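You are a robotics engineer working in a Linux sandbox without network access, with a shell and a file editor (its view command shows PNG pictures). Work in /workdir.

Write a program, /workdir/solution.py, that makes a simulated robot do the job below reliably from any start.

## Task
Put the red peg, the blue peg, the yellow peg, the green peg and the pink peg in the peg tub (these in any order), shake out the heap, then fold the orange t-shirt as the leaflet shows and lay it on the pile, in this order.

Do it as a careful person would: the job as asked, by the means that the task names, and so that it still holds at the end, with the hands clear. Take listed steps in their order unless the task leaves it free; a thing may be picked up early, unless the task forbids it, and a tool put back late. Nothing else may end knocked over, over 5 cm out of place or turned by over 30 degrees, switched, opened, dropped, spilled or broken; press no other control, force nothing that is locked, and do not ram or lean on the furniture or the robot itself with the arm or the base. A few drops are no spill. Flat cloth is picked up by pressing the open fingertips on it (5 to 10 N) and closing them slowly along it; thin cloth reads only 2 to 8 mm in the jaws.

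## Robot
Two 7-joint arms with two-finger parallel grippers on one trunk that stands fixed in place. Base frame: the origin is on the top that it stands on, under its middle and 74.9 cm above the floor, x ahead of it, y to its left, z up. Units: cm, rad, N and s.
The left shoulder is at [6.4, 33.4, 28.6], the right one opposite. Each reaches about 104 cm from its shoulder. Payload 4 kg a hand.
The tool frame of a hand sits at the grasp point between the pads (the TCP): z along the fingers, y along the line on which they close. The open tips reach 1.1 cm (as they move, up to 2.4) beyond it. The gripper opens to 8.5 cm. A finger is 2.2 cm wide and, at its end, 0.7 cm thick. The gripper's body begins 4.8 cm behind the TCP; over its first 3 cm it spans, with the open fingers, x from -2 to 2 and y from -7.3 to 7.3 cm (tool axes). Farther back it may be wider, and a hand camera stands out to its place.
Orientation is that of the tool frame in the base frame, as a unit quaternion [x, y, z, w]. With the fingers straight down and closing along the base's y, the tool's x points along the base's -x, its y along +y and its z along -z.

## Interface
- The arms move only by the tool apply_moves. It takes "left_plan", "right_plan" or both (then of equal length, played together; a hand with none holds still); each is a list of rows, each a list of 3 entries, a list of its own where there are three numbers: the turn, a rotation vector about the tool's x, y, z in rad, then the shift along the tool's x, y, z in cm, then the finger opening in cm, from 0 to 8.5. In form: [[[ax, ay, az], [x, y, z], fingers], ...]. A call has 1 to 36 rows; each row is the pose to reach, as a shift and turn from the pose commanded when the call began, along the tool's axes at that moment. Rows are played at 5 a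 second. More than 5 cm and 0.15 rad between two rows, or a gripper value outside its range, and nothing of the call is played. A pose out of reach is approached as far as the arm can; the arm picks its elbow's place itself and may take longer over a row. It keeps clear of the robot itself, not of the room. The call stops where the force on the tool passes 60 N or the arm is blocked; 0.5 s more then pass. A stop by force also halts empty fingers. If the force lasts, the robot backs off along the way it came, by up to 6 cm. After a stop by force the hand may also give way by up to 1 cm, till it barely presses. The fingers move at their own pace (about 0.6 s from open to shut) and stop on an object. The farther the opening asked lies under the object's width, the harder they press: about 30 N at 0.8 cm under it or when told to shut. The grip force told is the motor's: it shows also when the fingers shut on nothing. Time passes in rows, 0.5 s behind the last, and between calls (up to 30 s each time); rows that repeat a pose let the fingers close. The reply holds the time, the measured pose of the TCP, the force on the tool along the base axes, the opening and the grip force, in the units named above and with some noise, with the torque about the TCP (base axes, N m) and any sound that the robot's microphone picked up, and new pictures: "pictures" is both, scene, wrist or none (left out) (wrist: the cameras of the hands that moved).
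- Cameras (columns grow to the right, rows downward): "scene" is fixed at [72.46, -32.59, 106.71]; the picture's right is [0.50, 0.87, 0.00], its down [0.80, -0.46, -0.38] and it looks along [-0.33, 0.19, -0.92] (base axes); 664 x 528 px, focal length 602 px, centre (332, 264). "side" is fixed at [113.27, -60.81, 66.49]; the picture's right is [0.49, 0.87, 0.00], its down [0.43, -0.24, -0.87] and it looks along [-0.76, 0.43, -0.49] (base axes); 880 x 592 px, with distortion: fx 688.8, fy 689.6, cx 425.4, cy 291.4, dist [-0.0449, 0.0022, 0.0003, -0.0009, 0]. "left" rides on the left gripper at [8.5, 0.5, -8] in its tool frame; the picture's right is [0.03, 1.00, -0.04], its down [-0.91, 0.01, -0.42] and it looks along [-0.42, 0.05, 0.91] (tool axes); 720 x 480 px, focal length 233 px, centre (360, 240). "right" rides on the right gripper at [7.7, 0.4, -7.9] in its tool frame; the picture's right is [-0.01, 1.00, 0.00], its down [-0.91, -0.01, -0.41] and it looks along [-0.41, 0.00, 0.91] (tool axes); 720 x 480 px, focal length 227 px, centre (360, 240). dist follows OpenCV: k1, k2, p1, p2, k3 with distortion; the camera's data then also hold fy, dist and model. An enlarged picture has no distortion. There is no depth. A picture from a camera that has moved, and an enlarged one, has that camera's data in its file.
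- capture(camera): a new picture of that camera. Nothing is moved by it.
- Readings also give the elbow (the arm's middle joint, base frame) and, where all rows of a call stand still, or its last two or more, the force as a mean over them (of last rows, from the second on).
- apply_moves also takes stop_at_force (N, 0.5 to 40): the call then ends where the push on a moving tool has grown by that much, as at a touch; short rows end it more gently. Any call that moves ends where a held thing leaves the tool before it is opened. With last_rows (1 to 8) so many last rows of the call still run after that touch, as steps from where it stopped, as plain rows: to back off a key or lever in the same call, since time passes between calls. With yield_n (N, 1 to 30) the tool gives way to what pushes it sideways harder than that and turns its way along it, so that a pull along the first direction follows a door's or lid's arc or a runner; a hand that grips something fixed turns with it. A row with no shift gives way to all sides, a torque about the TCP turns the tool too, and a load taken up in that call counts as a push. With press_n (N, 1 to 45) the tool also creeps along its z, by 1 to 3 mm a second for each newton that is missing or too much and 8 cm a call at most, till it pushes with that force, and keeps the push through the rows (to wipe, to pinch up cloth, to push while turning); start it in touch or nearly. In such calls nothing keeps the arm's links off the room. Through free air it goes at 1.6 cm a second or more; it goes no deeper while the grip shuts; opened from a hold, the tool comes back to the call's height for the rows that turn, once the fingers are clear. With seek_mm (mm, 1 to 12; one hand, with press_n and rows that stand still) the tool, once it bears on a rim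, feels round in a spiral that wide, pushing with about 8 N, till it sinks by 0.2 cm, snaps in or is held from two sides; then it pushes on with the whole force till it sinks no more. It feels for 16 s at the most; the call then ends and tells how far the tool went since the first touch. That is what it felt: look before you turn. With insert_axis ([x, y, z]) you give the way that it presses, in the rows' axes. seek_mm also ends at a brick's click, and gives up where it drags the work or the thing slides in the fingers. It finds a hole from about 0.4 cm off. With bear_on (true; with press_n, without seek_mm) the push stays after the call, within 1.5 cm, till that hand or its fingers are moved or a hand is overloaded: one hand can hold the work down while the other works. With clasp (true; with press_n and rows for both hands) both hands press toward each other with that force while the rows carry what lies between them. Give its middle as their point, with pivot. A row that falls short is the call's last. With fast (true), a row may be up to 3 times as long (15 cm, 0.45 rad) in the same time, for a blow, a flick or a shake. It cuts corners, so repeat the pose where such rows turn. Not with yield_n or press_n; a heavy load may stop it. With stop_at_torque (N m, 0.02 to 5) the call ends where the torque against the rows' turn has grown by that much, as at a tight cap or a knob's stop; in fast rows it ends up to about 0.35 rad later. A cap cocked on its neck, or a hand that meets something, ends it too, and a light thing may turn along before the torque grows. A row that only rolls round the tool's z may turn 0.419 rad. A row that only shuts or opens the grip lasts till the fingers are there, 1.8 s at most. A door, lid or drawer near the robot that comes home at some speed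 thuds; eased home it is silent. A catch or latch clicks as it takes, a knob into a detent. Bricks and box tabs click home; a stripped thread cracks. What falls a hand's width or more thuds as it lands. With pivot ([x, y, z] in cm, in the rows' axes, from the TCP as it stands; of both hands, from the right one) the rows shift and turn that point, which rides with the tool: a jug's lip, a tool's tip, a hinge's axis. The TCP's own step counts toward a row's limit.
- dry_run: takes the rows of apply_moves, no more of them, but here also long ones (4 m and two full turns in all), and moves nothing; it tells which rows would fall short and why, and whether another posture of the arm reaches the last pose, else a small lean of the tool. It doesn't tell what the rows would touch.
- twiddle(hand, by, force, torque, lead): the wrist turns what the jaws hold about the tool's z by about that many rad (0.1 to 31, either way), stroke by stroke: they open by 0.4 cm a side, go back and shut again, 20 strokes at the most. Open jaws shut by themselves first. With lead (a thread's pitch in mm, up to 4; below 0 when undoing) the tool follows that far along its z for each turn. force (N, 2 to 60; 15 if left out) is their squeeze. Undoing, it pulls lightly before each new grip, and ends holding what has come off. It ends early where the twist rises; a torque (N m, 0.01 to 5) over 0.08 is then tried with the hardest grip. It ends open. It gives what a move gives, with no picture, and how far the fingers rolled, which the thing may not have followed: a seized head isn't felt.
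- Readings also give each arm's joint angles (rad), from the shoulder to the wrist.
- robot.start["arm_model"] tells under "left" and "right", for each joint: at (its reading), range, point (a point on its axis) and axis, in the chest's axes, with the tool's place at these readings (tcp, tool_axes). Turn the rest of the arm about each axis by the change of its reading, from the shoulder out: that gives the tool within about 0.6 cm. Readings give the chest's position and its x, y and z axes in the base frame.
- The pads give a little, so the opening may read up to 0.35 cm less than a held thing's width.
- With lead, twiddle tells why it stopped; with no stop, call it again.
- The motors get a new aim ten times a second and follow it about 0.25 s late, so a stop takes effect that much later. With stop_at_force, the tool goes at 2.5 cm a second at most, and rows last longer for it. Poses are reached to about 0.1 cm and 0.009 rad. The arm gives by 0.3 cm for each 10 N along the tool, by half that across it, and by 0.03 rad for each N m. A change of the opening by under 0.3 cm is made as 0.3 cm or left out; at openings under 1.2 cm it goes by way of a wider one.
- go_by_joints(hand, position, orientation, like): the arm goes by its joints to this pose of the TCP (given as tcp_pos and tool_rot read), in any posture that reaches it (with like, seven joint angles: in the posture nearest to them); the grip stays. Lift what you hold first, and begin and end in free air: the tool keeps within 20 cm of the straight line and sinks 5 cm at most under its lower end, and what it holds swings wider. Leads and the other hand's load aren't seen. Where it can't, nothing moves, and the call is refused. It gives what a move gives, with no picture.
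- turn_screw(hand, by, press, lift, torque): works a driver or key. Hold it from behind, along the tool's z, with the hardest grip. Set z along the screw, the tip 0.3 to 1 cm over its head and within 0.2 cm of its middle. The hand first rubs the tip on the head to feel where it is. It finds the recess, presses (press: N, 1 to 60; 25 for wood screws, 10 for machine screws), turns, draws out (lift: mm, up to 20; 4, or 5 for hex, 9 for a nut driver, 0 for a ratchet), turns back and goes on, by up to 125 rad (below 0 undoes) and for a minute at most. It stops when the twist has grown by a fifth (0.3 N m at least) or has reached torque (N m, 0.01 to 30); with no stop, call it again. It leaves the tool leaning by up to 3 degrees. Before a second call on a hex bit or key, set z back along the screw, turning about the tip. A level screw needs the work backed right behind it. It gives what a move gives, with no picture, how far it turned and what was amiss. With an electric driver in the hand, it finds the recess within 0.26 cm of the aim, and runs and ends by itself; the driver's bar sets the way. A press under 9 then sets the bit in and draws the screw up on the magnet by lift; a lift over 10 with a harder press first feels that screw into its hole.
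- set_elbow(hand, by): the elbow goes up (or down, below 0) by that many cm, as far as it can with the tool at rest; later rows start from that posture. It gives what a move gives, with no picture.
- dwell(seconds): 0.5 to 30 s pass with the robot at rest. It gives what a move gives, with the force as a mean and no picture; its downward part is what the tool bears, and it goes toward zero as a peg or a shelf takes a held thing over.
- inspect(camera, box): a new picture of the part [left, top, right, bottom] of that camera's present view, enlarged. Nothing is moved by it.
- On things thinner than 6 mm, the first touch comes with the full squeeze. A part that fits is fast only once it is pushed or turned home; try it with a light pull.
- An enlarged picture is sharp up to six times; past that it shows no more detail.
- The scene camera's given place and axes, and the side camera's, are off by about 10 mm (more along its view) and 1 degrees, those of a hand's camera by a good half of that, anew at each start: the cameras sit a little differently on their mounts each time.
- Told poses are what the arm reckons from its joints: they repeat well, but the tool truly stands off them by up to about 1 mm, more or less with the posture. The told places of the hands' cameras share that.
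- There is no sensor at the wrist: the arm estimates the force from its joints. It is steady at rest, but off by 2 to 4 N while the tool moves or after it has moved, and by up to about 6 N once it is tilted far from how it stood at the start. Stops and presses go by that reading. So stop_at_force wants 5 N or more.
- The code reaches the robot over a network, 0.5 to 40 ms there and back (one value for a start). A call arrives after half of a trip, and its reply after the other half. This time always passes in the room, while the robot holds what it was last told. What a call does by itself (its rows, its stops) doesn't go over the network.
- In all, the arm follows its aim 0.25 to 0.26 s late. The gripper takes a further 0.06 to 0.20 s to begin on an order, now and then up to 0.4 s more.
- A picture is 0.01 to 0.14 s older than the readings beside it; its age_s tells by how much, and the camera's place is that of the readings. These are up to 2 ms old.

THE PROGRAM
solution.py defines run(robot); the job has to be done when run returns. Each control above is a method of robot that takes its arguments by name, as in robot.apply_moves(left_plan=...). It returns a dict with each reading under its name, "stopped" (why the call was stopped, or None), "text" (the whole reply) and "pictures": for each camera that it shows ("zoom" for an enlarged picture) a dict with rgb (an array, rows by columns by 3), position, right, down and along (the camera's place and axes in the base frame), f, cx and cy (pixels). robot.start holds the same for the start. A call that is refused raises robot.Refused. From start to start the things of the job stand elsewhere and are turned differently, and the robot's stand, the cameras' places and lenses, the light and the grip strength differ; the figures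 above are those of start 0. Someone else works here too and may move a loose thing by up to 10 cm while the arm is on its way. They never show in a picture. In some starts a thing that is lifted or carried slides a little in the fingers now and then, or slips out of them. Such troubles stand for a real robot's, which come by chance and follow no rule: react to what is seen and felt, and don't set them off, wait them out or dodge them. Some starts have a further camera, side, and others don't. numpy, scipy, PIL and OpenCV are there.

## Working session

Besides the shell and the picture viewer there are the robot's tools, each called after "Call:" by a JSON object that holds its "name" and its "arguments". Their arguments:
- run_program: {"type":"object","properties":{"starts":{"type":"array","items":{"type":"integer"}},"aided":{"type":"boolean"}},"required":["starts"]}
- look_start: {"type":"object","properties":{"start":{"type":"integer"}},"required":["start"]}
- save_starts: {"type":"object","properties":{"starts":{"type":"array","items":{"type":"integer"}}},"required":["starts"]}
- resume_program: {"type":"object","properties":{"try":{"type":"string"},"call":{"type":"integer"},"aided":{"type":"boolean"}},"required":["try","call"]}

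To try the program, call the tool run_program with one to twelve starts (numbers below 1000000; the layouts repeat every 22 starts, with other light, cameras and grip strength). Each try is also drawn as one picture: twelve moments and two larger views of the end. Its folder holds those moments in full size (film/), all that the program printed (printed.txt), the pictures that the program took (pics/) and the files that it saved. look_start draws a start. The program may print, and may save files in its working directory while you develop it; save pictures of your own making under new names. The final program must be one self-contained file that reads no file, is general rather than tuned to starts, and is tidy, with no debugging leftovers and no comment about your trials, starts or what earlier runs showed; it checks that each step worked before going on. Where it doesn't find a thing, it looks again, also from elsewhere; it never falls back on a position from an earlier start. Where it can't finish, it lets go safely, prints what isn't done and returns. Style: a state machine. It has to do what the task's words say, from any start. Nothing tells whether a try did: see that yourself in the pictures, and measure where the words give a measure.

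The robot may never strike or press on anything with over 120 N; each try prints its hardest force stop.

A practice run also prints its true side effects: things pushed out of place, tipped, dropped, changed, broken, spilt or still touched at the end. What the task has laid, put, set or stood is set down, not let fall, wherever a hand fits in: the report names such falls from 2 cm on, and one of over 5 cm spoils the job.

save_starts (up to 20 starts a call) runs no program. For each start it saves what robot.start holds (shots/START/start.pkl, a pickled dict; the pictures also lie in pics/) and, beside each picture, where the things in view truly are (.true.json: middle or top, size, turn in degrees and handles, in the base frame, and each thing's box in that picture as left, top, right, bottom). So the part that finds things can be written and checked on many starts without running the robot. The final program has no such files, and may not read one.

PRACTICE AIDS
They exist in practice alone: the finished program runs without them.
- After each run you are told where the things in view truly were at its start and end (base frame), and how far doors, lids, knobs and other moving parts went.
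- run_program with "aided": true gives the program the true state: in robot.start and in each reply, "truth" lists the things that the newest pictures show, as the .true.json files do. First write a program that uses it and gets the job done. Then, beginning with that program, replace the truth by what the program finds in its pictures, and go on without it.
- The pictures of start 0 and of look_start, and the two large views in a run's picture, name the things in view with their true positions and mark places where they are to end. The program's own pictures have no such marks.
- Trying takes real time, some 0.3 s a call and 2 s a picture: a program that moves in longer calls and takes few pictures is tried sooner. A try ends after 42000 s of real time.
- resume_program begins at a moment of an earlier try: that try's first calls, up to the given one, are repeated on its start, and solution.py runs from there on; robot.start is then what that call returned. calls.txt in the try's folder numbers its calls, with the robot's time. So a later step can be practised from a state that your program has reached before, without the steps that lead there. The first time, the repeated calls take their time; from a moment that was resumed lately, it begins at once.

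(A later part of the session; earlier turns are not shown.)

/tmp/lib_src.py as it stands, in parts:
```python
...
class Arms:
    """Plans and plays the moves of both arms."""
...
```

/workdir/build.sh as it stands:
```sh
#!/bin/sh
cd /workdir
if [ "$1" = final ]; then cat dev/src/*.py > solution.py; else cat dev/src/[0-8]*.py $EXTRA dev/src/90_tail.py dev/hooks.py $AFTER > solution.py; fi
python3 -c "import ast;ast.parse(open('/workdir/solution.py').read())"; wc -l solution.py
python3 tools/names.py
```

```bash
cd /workdir && cat dev/src/60_spread.py dev/src/70_fold.py dev/src/90_tail.py
```

```text
    # ---- shaking out and spreading

    def make_room(self):
        """Slide the peg board aside if the shirt can't well be folded where it stands."""
        room, board = self.room, self.board
        self.fallback = self.make_room
        if board.home:
            self.see_board()
        self.layout = Layout(room, self.pile)
        if self.layout.cost > CRAMPED and self.again("make room", 2):
            least, best = self.layout.cost - 5, None
            with room.as_if(**board.things(None)):
                wanted = [bench.world(RIM[::4]) for _, bench in Layout(room, self.pile).benches.values()]
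            stands, sliding = board.stands([room.heap + 9 * along(a) for a in range(6)])
            sliding += 5 * np.abs(stands.angle - room.board.angle) + 0.2 * over(8.0, stands.gap(PEG_BOARD, wanted)) ** 2
            for _, stand in stands.few(sliding, 3):
                with room.as_if(**board.things(stand)):
                    cost = Layout(room, self.pile).cost + board.plan(stand)[0]
                if cost < least:
                    least, best = cost, stand
            if best:
                board.slide(best)
                return self.make_room
        self.laid = Frame(room.heap, 0.0).corners((34, 34))
        self.fallback = self.shake_out
        return self.shake_out

    def see_board(self):
        self.room.tub = find_tub(self.see_tray(self.board, find_board), self.room) or self.room.tub
        self.room.update()

    def see_shirt(self, height=0.5):
        """Look at where the shirt was left, and from elsewhere if it is not all in view."""
        room, points = self.room, self.laid
        for attempt in range(4):
            view = self.look(points, 46.0)
            shirt = Shirt(view, room, Grid(Frame(points.mean(0), 0.0), (110, 110), 0.5), height)
            if not shirt.found:
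                points = Frame(self.layout.middle + 20 * along(2.1 * attempt), 0.0).corners((50, 50))
                continue
            frame, size = shirt.grid.rectangle(shirt.mask)
            rim = shirt.grid.depth(shirt.mask)
            self.laid = points = cv2.convexHull((shirt.outline + 3 * unit(shirt.outline - shirt.centre)).astype(np.float32))[::2, 0]
            around = shirt.tones[(rim < -0.9) & (rim > -2), 2]
            if 4 * np.isnan(around).mean() + np.mean(around < -1.3) < 0.03 or attempt > 1:
                view = self.eyes.enlarge(view, xyz(frame.corners(size + 4), room.table))
                self.shirt = Shirt(view, room, Grid(Frame(frame.origin, 0.0), (72, 72), 0.125), height)
                if self.shirt.found:
                    return self.shirt
        raise Trouble("the t-shirt is not to be seen")

    def trail(self, spot, shakes):
        """Lift the shirt by one spot, shake it and draw it out on the table; returns where the spot ends."""
        arms, cloth, table = self.arms, self.cloth, self.room.table
        spot, outline = cloth.level_spot(spot), np.array([(-2, 4), (48, 8), (48, -8), (-2, -4)])
        places = Places.roomy(self.room, outline)
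        cost = places.crowding(self.room, outline)
        cost += np.minimum(pair_strain(places.at((0, 0)), places.at((46, 0))), pair_strain(places.at((46, 0)), places.at((0, 0))))
        cost += 0.05 * norm(places.at((23, 0))[:, :2] - self.layout.middle)
        (_, lane), hand = min(((places.best(cost + arms.cost({h: [cloth.over_spot(spot, 0.0)]}) + strain(h, places.at((0, 0)))
                                            + strain(h, places.at((40, 0), 52))), h) for h in HANDS), key=lambda c: c[0][0])
        top = xyz(lane.world((28, 0)), table + 57)
        lift = [Way(xyz(spot.at, table + 16)), Way((xyz(self.shirt.centre, table + 30) + top) / 2), Way(top)]
        lay = [Way(xyz(lane.world((ahead, 0)), table + height)) for ahead, height in LAY_BY_ONE_END]
        lay[-1].at[2] += self.room.surface(lane.origin) - table
        cloth.pinch({hand: spot}, {hand: lift}, 16.0)
        arms.go({hand: lift}, {hand: lay}, pace=BRISK)
        if shakes:
            cloth.shake([hand], -0.4 * along(azimuth(hand, top)), 10.0, shakes)
        arms.go({hand: lay})
        cloth.check_held([hand])
        self.laid = lane.world([(-4, 8), (52, 12), (52, -12), (-4, -8)])
        cloth.let_go([hand], 5.5)
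        return lane.origin

    def shake_out(self):
        """Hanging from any spot, the shirt's lowest point is an end of it; from that end, the opposite one."""
        if not self.again("shake out", 7):
            return self.give_up
        shirt, self.widest = self.see_shirt(), 0.0
        rim = [shirt.spot(shirt.outermost(along(a)), 2.0) for a in np.radians(np.arange(0, 360, 30))]
        held = self.trail(min(rim, key=lambda spot: min(strain(h, xyz(spot.at, 0.0)) for h in HANDS)
                              + 0.5 * over(10.0, self.room.grid.at(self.room.clear, spot.at))
                              - 0.1 * norm(spot.at - shirt.centre)), 3)
        shirt = self.see_shirt()
        held = self.trail(shirt.spot(shirt.farthest(held)), 1)
        shirt = self.see_shirt()
        tail = shirt.farthest(held)
        self.relay([self.cloth.level_spot(shirt.spot(end)) for end in (tail, shirt.farthest(tail))], DIAGONAL + 1,
                   LAY_BY_DIAGONAL, np.array([(-2, 25), (26, 10), (26, -10), (-2, -25)]),
                   lambda places: 0.5 * places.one_hand((20, 0)))
        return self.judge

    def judge(self):
        """See how the shirt lies, and what brings it nearer to lying flat and face down where it can be folded."""
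        self.fallback = self.judge
        shirt = self.see_shirt()
        frame, follows = shirt.match()
        self.frame, here = frame, Places(frame.origin, frame.angle)
        hem, top = follows[RIM[:, 0] < 0.1].sum(), follows[RIM[:, 0] > 24].sum()
        hem_off = norm(frame.local(shirt.corners(frame, deg(135))) - [HEM, HEM * MIRROR]).max()
        collar_off = norm(shirt.collar(frame) - [NECK, NECK * MIRROR]).max()
        body, yoke = shirt.covers(frame, (2, 31), (-13, 14)), shirt.covers(frame, (31, 38), (-13, 14))
        slack = 0.2 * self.visits.get("lay", 0)
        hem_lies, top_lies = hem_off < 2.4 + slack and hem > 15, collar_off < 2.4 + slack and yoke > 0.96
        self.measures = dict(hem=hem, top=top, hem_off=hem_off, collar_off=collar_off, body=body, yoke=yoke, area=shirt.area, sun=shirt.grid.area(shirt.sun), fold=self.layout.folding(here)[0], move=self.layout.moving_on(here)[0])  # DEV
        if hem_lies and top_lies and body > 0.97 and shirt.area > 1235 and not shirt.face_up:
            if self.layout.folding(here, BODY)[0] < self.layout.moving_on(here)[0] + 8 or not self.again("move the shirt", 2):
                return self.fold_sides
        if not self.again("lay", 14):
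            return self.give_up
        if shirt.area > self.widest + 60:
            self.widest, self.visits["lay_by_hem"], self.visits["lay_by_shoulders"] = shirt.area, 0, 0
        for possible, state in ((hem_lies, self.lay_by_hem), (top > 25 - 10 * hem_lies and yoke > 0.85, self.lay_by_shoulders),
                                (hem > 8 and follows.sum() > 24, self.lay_by_hem)):
            if possible and self.again(state.__name__, 2):
                self.visits["lay_by_hem" if state == self.lay_by_shoulders else "lay_by_shoulders"] = 0
                return state
        return self.shake_out

    def corner_spot(self, corner, edge, body):
        """A pinch at a corner, from which an edge runs one way and the body another."""
        return self.cloth.level_spot(Spot(corner + 1.6 * edge + 1.1 * body, body, 3.6), corner + 9 * (edge + body))

    def lay_by_hem(self):
        shirt, frame = self.shirt, self.frame
        spots = [self.corner_spot(corner, -side * frame.left, frame.ahead)
                 if norm(frame.local(corner) - HEM * (1, side)) < 3 else self.cloth.level_spot(shirt.spot(corner))
                 for side, corner in zip((1, -1), shirt.corners(frame, deg(135)))]
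        self.relay(spots, 31.0, LAY_BY_HEM, OUTLINE, self.layout.spreading, shirt.face_up)
        return self.judge

    def lay_by_shoulders(self):
        shirt, frame = self.shirt, self.frame
        spots = [self.corner_spot(shirt.nearest(frame.world(SHOULDER_TIP * (1, side))), -side * frame.left, -frame.ahead)
                 for side in (1, -1)]
        self.relay(spots, 31.0, LAY_BY_SHOULDERS, OUTLINE, self.layout.spreading, shirt.face_up)
        return self.judge

    def relay(self, spots, widest, path, outline, wish, flip=None):
        """Lift the shirt by two spots, draw them taut, shake it and lay it down again.

        It is laid where its outline has room and `wish` costs least, turned over or not if `flip` tells.
        """
        arms, cloth, table, centre = self.arms, self.cloth, self.room.table, self.shirt.centre
        places = Places.roomy(self.room, outline)
        cost = places.crowding(self.room, outline) + wish(places)
        (first, highest), (last, _) = path[0], path[-1]
        half, choices = widest / 2 - 2, []
        low = list(itertools.product(np.linspace(last, 0.75 * last + 0.25 * first, 5), (half + 1, -half - 1)))
        cost += 0.4 * np.max([over(3.5, self.room.grid.at(self.room.clear, places.at(point))) for point in low], 0) ** 2
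        for pair in (spots, spots[::-1]):
            grasp = dict(zip(HANDS, pair))
            picking = arms.cost({hand: [cloth.over_spot(spot, 0.0)] for hand, spot in grasp.items()})
            picking += pair_strain(xyz(pair[0].at, 0.0), xyz(pair[1].at, 0.0))
            lying = np.sign((first - last) * across(centre - pair[1].at) @ (pair[0].at - pair[1].at))
            for side in (1, -1) if flip is None else (-lying if flip else lying,):
                laying = sum(places.two_hands((ahead, half), side, height) for ahead, height in (path[0], path[-1]))
                for least, frame in places.few(cost + laying, 4):
                    ends = {hand: [Way(xyz(frame.world((ahead, SIDE[hand] * side * half)), table + height))
                                   for ahead, height in (path[0], path[-1])] for hand in HANDS}
                    choices.append((least + picking + arms.cost(ends), frame, side, grasp))
        _, frame, side, grasp = min(choices, key=lambda choice: choice[0])
        left, right = grasp["left"].bite, grasp["right"].bite
        middle, angle, span = (left + right) / 2, float(angle_of(left - right)), float(norm(left - right))
        final = frame.angle + side * math.pi / 2
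        top = xyz(frame.world((0.6 * first + 0.4 * last, 0)), table + highest + 5)
        lift = cloth.abreast((xyz(middle, table), angle, span), (xyz(0.6 * middle + 0.4 * centre, table + 15), angle, span),
                             (xyz((centre + top[:2]) / 2, table + highest - 6), angle, span), (top, final, span))
        cloth.pinch(grasp, lift)
        self.laid = frame.world(outline)
        arms.go(lift, pace=(7.0, 0.2))
        cloth.check_held(HANDS)
        span = cloth.stretch(widest)
        cloth.shake(HANDS, -0.7 * np.sign(frame.ahead[0] + 1e-6) * frame.ahead, 4.5, 2)
        floor, forward = self.room.surface(frame.world(low[:2])).max(), np.sign(last - first) * frame.ahead
        floors = [max(floor, self.room.highest(frame.world(low), 2.5))] * (len(path) - 1) + [floor]
        lay = cloth.abreast(cloth.line(), *[(xyz(frame.world((ahead, 0)), max(table + height, floor + 0.8)), final, span)
                                            for (ahead, height), floor in zip(path, floors)])
        for path in lay.values():
            path.append(Way(path[-1].at + xyz(cloth.free_stroke(path[-1].at, forward, 5.0 * bool(flip)), 0.0)))
        cloth.lay(lay, 4.0)


    # ---- folding

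    def fold_sides(self):
        """Fold each side over by its hem corner and by its sleeve's seam, so that the sleeve lies back on it."""
        cloth, shirt, frame = self.cloth, self.shirt, self.frame
        self.done("shake out the heap")
        self.visits["lay"] = self.visits["tuck"] = 0
        if not self.again("fold", 4):
            return self.give_up
        foot = np.mean([shirt.edge(frame.world((5, 0)), side * frame.left) for side in (1, -1)], 0)
        axis = unit(frame.world(shirt.collar(frame).mean(0)) - foot)
        self.frame = frame = Frame(foot - 5 * axis, float(angle_of(axis)))
        for k, side in enumerate((1, -1)):
            shirt, inward = self.see_shirt() if k else shirt, -side * frame.left
            sleeve = min(17.0, side * frame.local(shirt.edge(frame.world((33, 0)), -inward))[1] - 1.3)
            seam = Spot(frame.world((33, side * sleeve)), inward, 3.0)
            hem = self.corner_spot(shirt.corners(frame, deg(135))[k], frame.ahead, inward)
            folds = []
            for spot, crease, stroke in ((cloth.level_spot(seam), 9.15, 1.0), (hem, 8.4, 3.2)):
                ahead, left = frame.local(spot.bite)
                folds.append(Fold(spot, frame.world((ahead, 2 * side * crease - left)), 1.5, stroke))
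            together, singly = cloth.folders(folds), [cloth.folders([fold]) for fold in folds]
            for _, work in [together] if together[0] < singly[0][0] + singly[1][0] + 10 else singly:
                cloth.fold(work)
        return self.fold_hem

    def fold_hem(self):
        """Check the strip that the sides have left, and fold its hem up to the collar."""
        self.fallback = self.fold_hem
        shirt = self.see_shirt()
        frame, size = shirt.rectangle(self.frame.angle)
        if size[0] < FOLDED[0] + 4:
            return self.check_packet
        self.measures = dict(length=size[0], width=size[1], out=shirt.sticks_out(frame, size), off=self.frame.local(frame.origin)[1], **{f"w{v}": norm(shirt.edge(frame.world((v - 21, 0)), frame.left) - shirt.edge(frame.world((v - 21, 0)), -frame.left)) for v in (3, 20, 35)})  # DEV
        if np.abs(self.frame.local(shirt.outline)[:, 1]).max() > FOLDED[1] / 2 + 1.6 and self.again("tuck", 3):
            return self.tuck
        if not (self.good_enough(abs(size[1] - FOLDED[1]) - 2.2, NECK[0] - 2.5 - size[0], shirt.sticks_out(frame, size) - 2.5)
                and self.again("fold the hem", 7)):
            return self.shake_out
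        crease, folds = size[0] / 2 - FOLDED[0] - 0.8, []
        for side in (1, -1):
            spot = self.cloth.level_spot(Spot(shirt.rear_corner(frame, side) + 0.9 * frame.ahead, frame.ahead, 3.8, deg(30), 0.1))
            ahead, left = frame.local(spot.bite)
            folds.append(Fold(spot, frame.world((2 * crease - ahead, left)), 2.2, 4.5))
        self.cloth.fold(self.cloth.folders(folds)[1])
        self.frame = frame
        self.laid = frame.world([(-4, 13), (25, 13), (25, -13), (-4, -13)])
        return self.check_packet

    def tuck(self):
        """Fold in what still stands out at a side of the strip."""
        frame, outline = self.frame, self.frame.local(self.shirt.outline)
        ahead, left = outline[np.argmax(np.abs(outline[:, 1]))]
        side = np.sign(left)
        spot = self.cloth.level_spot(Spot(frame.world((ahead, left - 0.8 * side)), -side * frame.left, 3.0))
        target = frame.world((ahead, side * np.clip(17.0 - abs(left), 1.0, 5.5)))
        self.cloth.fold(self.cloth.folders([Fold(spot, target, 2.2, 2.5)])[1])
        return self.fold_hem

    def good_enough(self, *excesses):
        """Whether no measure is over its limit; the last attempt at folding is judged less strictly."""
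        return max(excesses) < (0.0 if self.visits["fold"] < 3 else 1.5)

    def check_packet(self):
        """Check the folded shirt, wherever it lies."""
        self.fallback = self.check_packet
        shirt = self.see_shirt(0.8)
        if self.on_pile().mean() > 0.1:
            return self.check_pile
        self.cover, self.pile.top = None, PILE_TOP
        self.frame, size = shirt.rectangle(self.frame.angle)
        self.measures = dict(length=size[0], width=size[1], out=shirt.sticks_out(self.frame, size), fill=shirt.area / size.prod())  # DEV
        neat = self.good_enough(*np.abs(size - FOLDED) - 2.2, shirt.sticks_out(self.frame, size) - 1.6)
        if neat and not shirt.face_up:
            return self.fetch_pile if self.again("fetch the pile", 7) else self.give_up
        self.after_pile = self.shake_out
        return self.return_pile

    # ---- the pile

    def on_pile(self):
        """Which of the shirt's points lie over the pile."""
        return (np.abs(self.room.pile.local(self.shirt.points)) < np.divide(PILE, 2)).all(1)

    def see_pile(self):
        """Find the pile, by the t-shirt if that covers it."""
        def under_shirt(view, room, near):
            shirt = Shirt(view, room, Grid(near, (60, 60), 0.25), PILE_TOP + 1.2)
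            return shirt.found and Frame(Frame(shirt.centre, near.angle).world(-self.cover), near.angle)

        self.see_tray(self.pile, find_pile if self.cover is None else under_shirt)
        return self.room.pile

    def closed_end(self, side):
        """The spots at which the hands take the folded shirt."""
        return {hand: Spot(self.shirt.rear_corner(self.frame, SIDE[hand] * side) + self.frame.ahead, self.frame.ahead,
                           5.5, deg(15), 0.15, 0.45) for hand in HANDS}

    def carry(self, spots, pile):
        """The ways of the hands that lift the folded shirt by its closed end and lay it on a pile, turned over."""
        left, right = (spots[hand].bite for hand in HANDS)
        middle, angle, span, ahead = (left + right) / 2, float(angle_of(left - right)), norm(left - right), self.frame.ahead
        side, table = -np.sign(across(ahead) @ (left - right)), self.room.table
        stops = [(xyz(middle + v * ahead, table + z), angle, span) for v, z in ((0, 0), (4.5, 8), (13, 19), (14, 30))]
        shorter = FOLDED[0] - np.ptp(self.shirt.outline @ ahead)
        stops += [(xyz(pile.world((v + shorter / 2, 0)), table + PILE_TOP + z), pile.angle + side * math.pi / 2, span - 0.2)
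                  for v, z in LAY_ON_PILE]
        ways = self.cloth.abreast(*stops)
        for left, right in zip(*ways.values()):
            for way in (left, right):
                way.jaws, way.slack, way.rigid = angle_of(left.at - right.at) + math.pi / 2, deg(15), 10.0
                way.cant, way.lean = deg(16 if way.at[2] < table + PILE_TOP + 2 else 48), np.zeros(2)
        return ways

    def carrying(self, pile):
        """The cost of laying the folded shirt on the pile in that frame, and the hands' side there."""
        choices = []
        with self.room.as_if(pile=pile):
            for side in (1, -1):
                spots = self.closed_end(-side)
                _, worst, total = self.arms.plan({hand: [self.cloth.over_spot(spots[hand], 0.0), *path]
                                                  for hand, path in self.carry(spots, pile).items()}, from_here=False)
                choices.append((worst + 0.3 * total, side))
        return min(choices)

    def fetch_pile(self):
        """Slide the pile to where both hands can lay the shirt on it, if they can't where it stands."""
        pile = self.see_pile()
        stands = sorted(((cost + self.carrying(stand)[0] + 8 * sum(stand.near(tried) for tried in self.stands_tried), stand)
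                         for cost, stand, _ in self.layout.pile_stands(7, walk(self.shirt.outline, 5.0)[0])),
                        key=lambda stand: stand[0])
        least, stand = np.inf, pile
        for cost, other in stands:
            if cost < least and not other.near(pile):
                cost += 1.5 * self.pile.plan(other)[0]
            if cost < least:
                least, stand = cost, other
        self.stands_tried.append(stand)
        if not stand.near(pile):
            self.pile.slide(stand)
            if not self.see_pile().near(stand, 2.5, deg(8)):
                return self.check_packet
        return self.lay_on_pile

    def lay_on_pile(self):
        """Lift the folded shirt by its closed end and lay it down the other way, so that it is turned over."""
        cloth, pile = self.cloth, self.room.pile
        self.frame = self.see_shirt(0.8).rectangle(self.frame.angle)[0]
        spots = self.closed_end(-self.carrying(pile)[1])
        ways = self.carry(spots, pile)
        cloth.pinch(spots, ways, 15.0)
        self.laid = pile.corners((32, 28))
        carry, lay = ({hand: path[part] for hand, path in ways.items()} for part in np.s_[:-5, -5:])
        self.arms.go(carry, lay, pace=(3.0, 0.12), hold=2)
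        cloth.check_held(HANDS)
        cloth.lay(lay, 4.5, GENTLE)
        self.stands_tried.clear()
        return self.check_pile

    def check_pile(self):
        """Check that the shirt lies neatly on the pile, with its edges on the pile's and its print on top."""
        pile, shirt = self.room.pile, self.see_shirt(PILE_TOP + 1.2)
        self.cover, self.pile.top = pile.local(shirt.centre), FULL_PILE_TOP - 1
        frame, size = shirt.rectangle(pile.angle)
        off_edges = np.abs(pile.local(frame.corners(size)) - pile.local(pile.corners(PILE))).max()
        self.measures = dict(length=size[0], width=size[1], dv=pile.local(frame.origin)[0], du=pile.local(frame.origin)[1], turn=math.degrees(frame.angle - pile.angle), edges=off_edges, out=shirt.sticks_out(frame, size), fill=shirt.area / size.prod())  # DEV
        neat = shirt.face_up and max(*np.abs(size - PILE), off_edges) < 2.4 and shirt.sticks_out(frame, size) < 1.5
        if neat:
            self.done("fold the t-shirt", "lay it neatly on the pile")
        elif self.visits["fold"] < 3 and self.again("take back", 4):
            return self.take_back
        self.after_pile = self.return_board
        return self.return_pile

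    def take_back(self):
        """Lift the shirt off the pile and put it down where it was folded, to begin anew."""
        arms, cloth, room = self.arms, self.cloth, self.room
        points = self.shirt.points[self.shirt.grid.depth(self.shirt.mask)[self.shirt.mask] > 3]
        spot = Spot(points[np.argmin(norm(points - room.pile.origin))], room.pile.ahead, 5.0, thickness=1.0)
        spot = cloth.level_spot(spot, self.shirt.centre)
        ways = [Way(xyz(xy, room.table + z)) for xy, z in ((spot.at, 42), (self.frame.origin, 42), (self.frame.origin, 6))]
        hand = min(HANDS, key=lambda h: arms.cost({h: [cloth.over_spot(spot, 0.0), *ways]}))
        cloth.pinch({hand: spot}, {hand: ways}, 18.0)
        self.laid = self.frame.corners((36, 36))
        arms.go({hand: ways})
        cloth.check_held([hand])
        cloth.let_go([hand], 5.5)
        return self.check_packet

    def return_pile(self):
        self.fallback = self.return_pile
        return self.put_back(self.pile, self.see_pile, self.after_pile)

    def return_board(self):
        self.fallback = self.return_board
        return self.put_back(self.board, self.see_board, self.stop)

    def put_back(self, tray, see, then):
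        """Slide a board back to where it stood, and see that it stands there."""
        step = f"put the {tray.board} back in its place"
        if tray.home and self.again(step, 5):
            see()
            if not tray.is_home():
                tray.slide(tray.home)
                return self.fallback
        elif not tray.is_home():
            self.undone.append(step)
        self.visits[step], self.fallback = 0, then
        return then

def run(robot):
    Job(robot).run()
```

```bash
cd /workdir && cat dev/hooks.py dev/cap.py dev/cap2.py; cat tools/rep.sh; cd tools && timeout 550 python3 dry.py 0 1 20 2>&1 | tail -30
```

```text
# ======== development hooks
import os, time, pickle, traceback, builtins
_lf = open("log.txt", "a"); _t0 = time.time(); _S = {"n": 0, "truth": {}, "t": 0, "pic": 0, "job": None}
def print(*a, **k):
    _lf.write(" ".join(str(x) for x in a) + "\n"); _lf.flush()
def _r(v, n=1): return np.round(np.asarray(v, float), n).tolist()
def _short(t):
    for a, b in (("the force on the tool changed by as much as was asked; the commanded pose now lies on the row's line, as far along as the tool got", "TOUCH"), (", approached as far as the arm can", ""), (" (1 is at the shoulder)", ""), ("; the commanded pose is now the measured one", ""), (" (the readings are from after the stop)", "")): t = t.replace(a, b)
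    return t
_call = Arms.call
def _logged(self, control, **kw):
    _S["n"] += 1
    try: rep = _call(self, control, **kw)
    except Trouble as e:
        print("   REFUSED", control, e); raise
    _S["t"] = self.now["t"]
    if "truth" in rep:
        tr = rep["truth"]; tr = tr["things"] if isinstance(tr, dict) else tr
        for x in tr: _S["truth"][x["name"]] = dict(x, call=_S["n"])
    rows = len(kw.get("left_plan") or kw.get("right_plan") or [])
    o = f"   c{_S['n']} [{time.time()-_t0:.0f}s] t={self.now['t']} {control[:7]}{rows or ''}"
    for h in HANDS:
        if h + "_plan" in kw or kw.get("hand") == h:
            p = self.pose(h)
            o += f" {h[0].upper()}{_r(p[:3])} h{math.degrees(p[3]):.0f} l{_r(np.degrees(p[4:6]),0)} o{self.opening(h)} F{_r(self.force(h),0)} sw{self.swivel(h):.0f}".replace(", ", ",").replace(".0,", ",").replace(".0]", "]")
    extra = [l for l in rep["text"].split("\n") if not l.startswith(("t:", "left_", "right_", "chest", "left joints", "right joints", "taken", "truth", "stops so far")) and "times; it has" not in l]
    if extra and control == "apply_moves": o += " !! " + _short(" / ".join(extra))[:200] + f" qL{self.now['left_joint angles']} qR{self.now['right_joint angles']}" * ("reach" in rep["text"])
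    if control in ("capture", "inspect"):
        _S["pic"] += 1; pic = dict(next(iter(rep["pictures"].values())))
        pic["rgb"] = cv2.imencode(".jpg", np.asarray(pic["rgb"], np.uint8)[..., ::-1], [cv2.IMWRITE_JPEG_QUALITY, 97, cv2.IMWRITE_JPEG_SAMPLING_FACTOR, cv2.IMWRITE_JPEG_SAMPLING_FACTOR_444])[1]
        pickle.dump(dict(pic=pic, hand=kw["camera"], truth=_S["truth"], state=_S.get("state"), zoom=control == "inspect", mem=_memory()), open(f"p{_S['n']:03d}.pkl", "wb"))
        sh = _S["truth"].get("orange t-shirt")
        if sh and control == "inspect": o += f" # open {sh['lies_open']} top {sh['top_z']} own {[_r(c[:2],0) for c in sh['own_corners']]} neck {_r(sh['neck'],0)}"
    print(o)
    return rep
Arms.call = _logged
def _plain(v): return ("F", v.origin, v.angle) if isinstance(v, Frame) else v
def _memory():
    j = _S["job"]
    if j is None: return None
    r = j.room
    return dict(room={k: _plain(getattr(r, k)) for k in ("table", "leaflet", "pile", "board", "tub", "heap")}, top=np.packbits(r.top), bare=np.packbits(r.bare),
                error=j.eyes.error, tint=j.eyes.tint, grip=dict(j.arms.grip),
                job={k: _plain(v) for k, v in vars(j).items() if k not in ("room", "arms", "eyes", "cloth", "views", "shirt", "peg", "pegs", "fallback", "layout", "pile", "board", "stands_tried") and not callable(v)})
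def _wrap_state(name):
    f = getattr(Job, name)
    def g(self, *a, **k):
        _S["state"] = name; print(f"== {name} t={_S['t']} c{_S['n']}")
        out = f(self, *a, **k)
        if name in ("survey", "touch_table", "study_pile"): print("   room", {k: (_r(v.origin), round(math.degrees(v.angle))) if isinstance(v, Frame) else v for k, v in vars(self.room).items() if k in ("table", "leaflet", "pile", "board", "tub", "heap")})
        if name == "make_room": print("   bench", {s: (round(c, 1), _r(f.origin), round(math.degrees(f.angle))) for s, (c, f) in self.layout.benches.items()})
        if name in ("see_pile",): t = _S["truth"].get("folded cream t-shirt", {}); print("   pile", _r(self.room.pile.origin), round(math.degrees(self.room.pile.angle), 1), "true", t.get("centre"), t.get("yaw"))
        return out
    g.__name__ = name; setattr(Job, name, g)
for _n, _f in list(vars(Job).items()):
    if callable(_f) and not isinstance(_f, staticmethod) and _n not in ("__init__", "run", "again", "look", "see_shirt", "carry", "closed_end", "carrying", "done", "good_enough", "on_pile", "corner_spot", "put_back", "in_tub", "see_tray") and not _n.startswith("_"): _wrap_state(_n)
Job.measures = property(None, lambda self, m: print(f"   M c{_S['n']}", _S.get("state"), " ".join(f"{k}={float(v):.3g}" if abs(float(v)) < 100 else f"{k}={v:.0f}" for k, v in m.items()), "at", _r(self.frame.origin, 0), round(math.degrees(self.frame.angle)) % 360, "open", _S["truth"].get("orange t-shirt", {}).get("lies_open")))
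_plan = Arms.plan
def _lplan(self, ways, from_here=True):
    t = time.process_time(); out = _plan(self, ways, from_here)
    if from_here and out[1] > 5: print(f"   plan worst {out[1]:.1f} {time.process_time()-t:.2f}s", {h: [_r(w.at, 0) for w in ws if w] for h, ws in ways.items()} if out[1] > 15 else "")
    return out
Arms.plan = _lplan
def run(robot):
    try:
        _S["job"] = job = Job(robot)
        job.run()
    except Exception:
        print(traceback.format_exc())
    print(f"END t={_S['t']} real={time.time()-_t0:.0f} cpu={time.process_time():.0f}")


# ======== development cap
class _Cap(BaseException): pass
_logged2 = Arms.call
def _capped(self, control, **kw):
    if _S["t"] > 540: raise RuntimeError("CAP")
    return _logged2(self, control, **kw)
Arms.call = _capped
_again = Job.again
Job.again = lambda self, what, most: _again(self, what, 0 if what == "take back" else most)


# ======== development cap, with one forced take-back
_logged2 = Arms.call
def _capped(self, control, **kw):
    if _S["t"] > 680: raise RuntimeError("CAP")
    return _logged2(self, control, **kw)
Arms.call = _capped
_cp, _so = Job.check_pile, Job.shake_out
def check_pile(self):
    _cp(self); _S["taken"] = _S.get("taken", 0) + 1
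    return self.take_back if _S["taken"] < 3 else self.give_up
def shake_out(self): return self.give_up if _S.get("taken") else _so(self)
Job.check_pile, Job.shake_out = check_pile, shake_out
#!/bin/sh
# compact report of a run: tools/rep.sh RUN [pattern]
for d in $(ls -d /workdir/runs/$(printf %03d $1)_start* | sort -V); do echo "## ${d##*start}"; grep -E "${2:-!!|REFUSED|^[a-z_]+: |^Not|END|Error|^   M |plan worst (1[5-9]|[2-9][0-9])}" $d/log.txt | grep -v TOUCH | sed -E 's/\[[0-9]+s\] t=[0-9.]+ //; s/^ +//; s/ qL.*//' | cut -c1-${W:-230}; done
0 board [0. 0.] 0 side  1 bench 9.4 [48.  8.] 290 hem 1 shou 3 side 1 hem 6 pile 2 [74.  0.] 113 pile 4 pile 2 sim 139 cpu 16
0 board [0. 0.] 0 side -1 bench 10.7 [76. -4.] 210 hem 3 shou 1 side 4 hem 3 pile 2 [74. -5.] 23 pile 3 pile 4 sim 144 cpu 19
1 board [ 12. -21.] 0 side  1 bench 16.2 [22. 22.] 280 hem 1 shou 1 side 2 hem 1 pile 1 [32. 48.] 176 pile 2 pile 2 sim 162 cpu 27
1 board [ 12. -21.] 0 side -1 bench 17.2 [ 30. -16.] 100 hem 1 shou 1 side 1 hem 2 pile 8 [30. 54.] 191 pile 5 pile 7 sim 163 cpu 30
20 board [ 12. -24.] 1 side  1 bench 15.5 [ 20. -20.] 80 hem 1 shou 1 side 7 hem 5 pile 4 [34. 48.] 185 pile 3 pile 4 sim 161 cpu 29
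20 board [ 12. -24.] 1 side -1 bench 17.2 [ 28. -16.] 100 hem 0 shou 1 side 6 hem 3 pile 3 [34. 47.] 185 pile 2 pile 4 sim 162 cpu 29
/workdir/view/a.png (320, 930, 3)
```

```bash
cd /workdir && cp -r dev/src bak/src32 && cat > dev/cap3.py <<'EOF'


# ======== development cap
_logged2 = Arms.call
def _capped(self, control, **kw):
    if _S["t"] > 820: raise RuntimeError("CAP")
    return _logged2(self, control, **kw)
Arms.call = _capped
EOF
AFTER="dev/cap3.py" ./build.sh
```

```text
2264 solution.py
undefined spot pt 651
```

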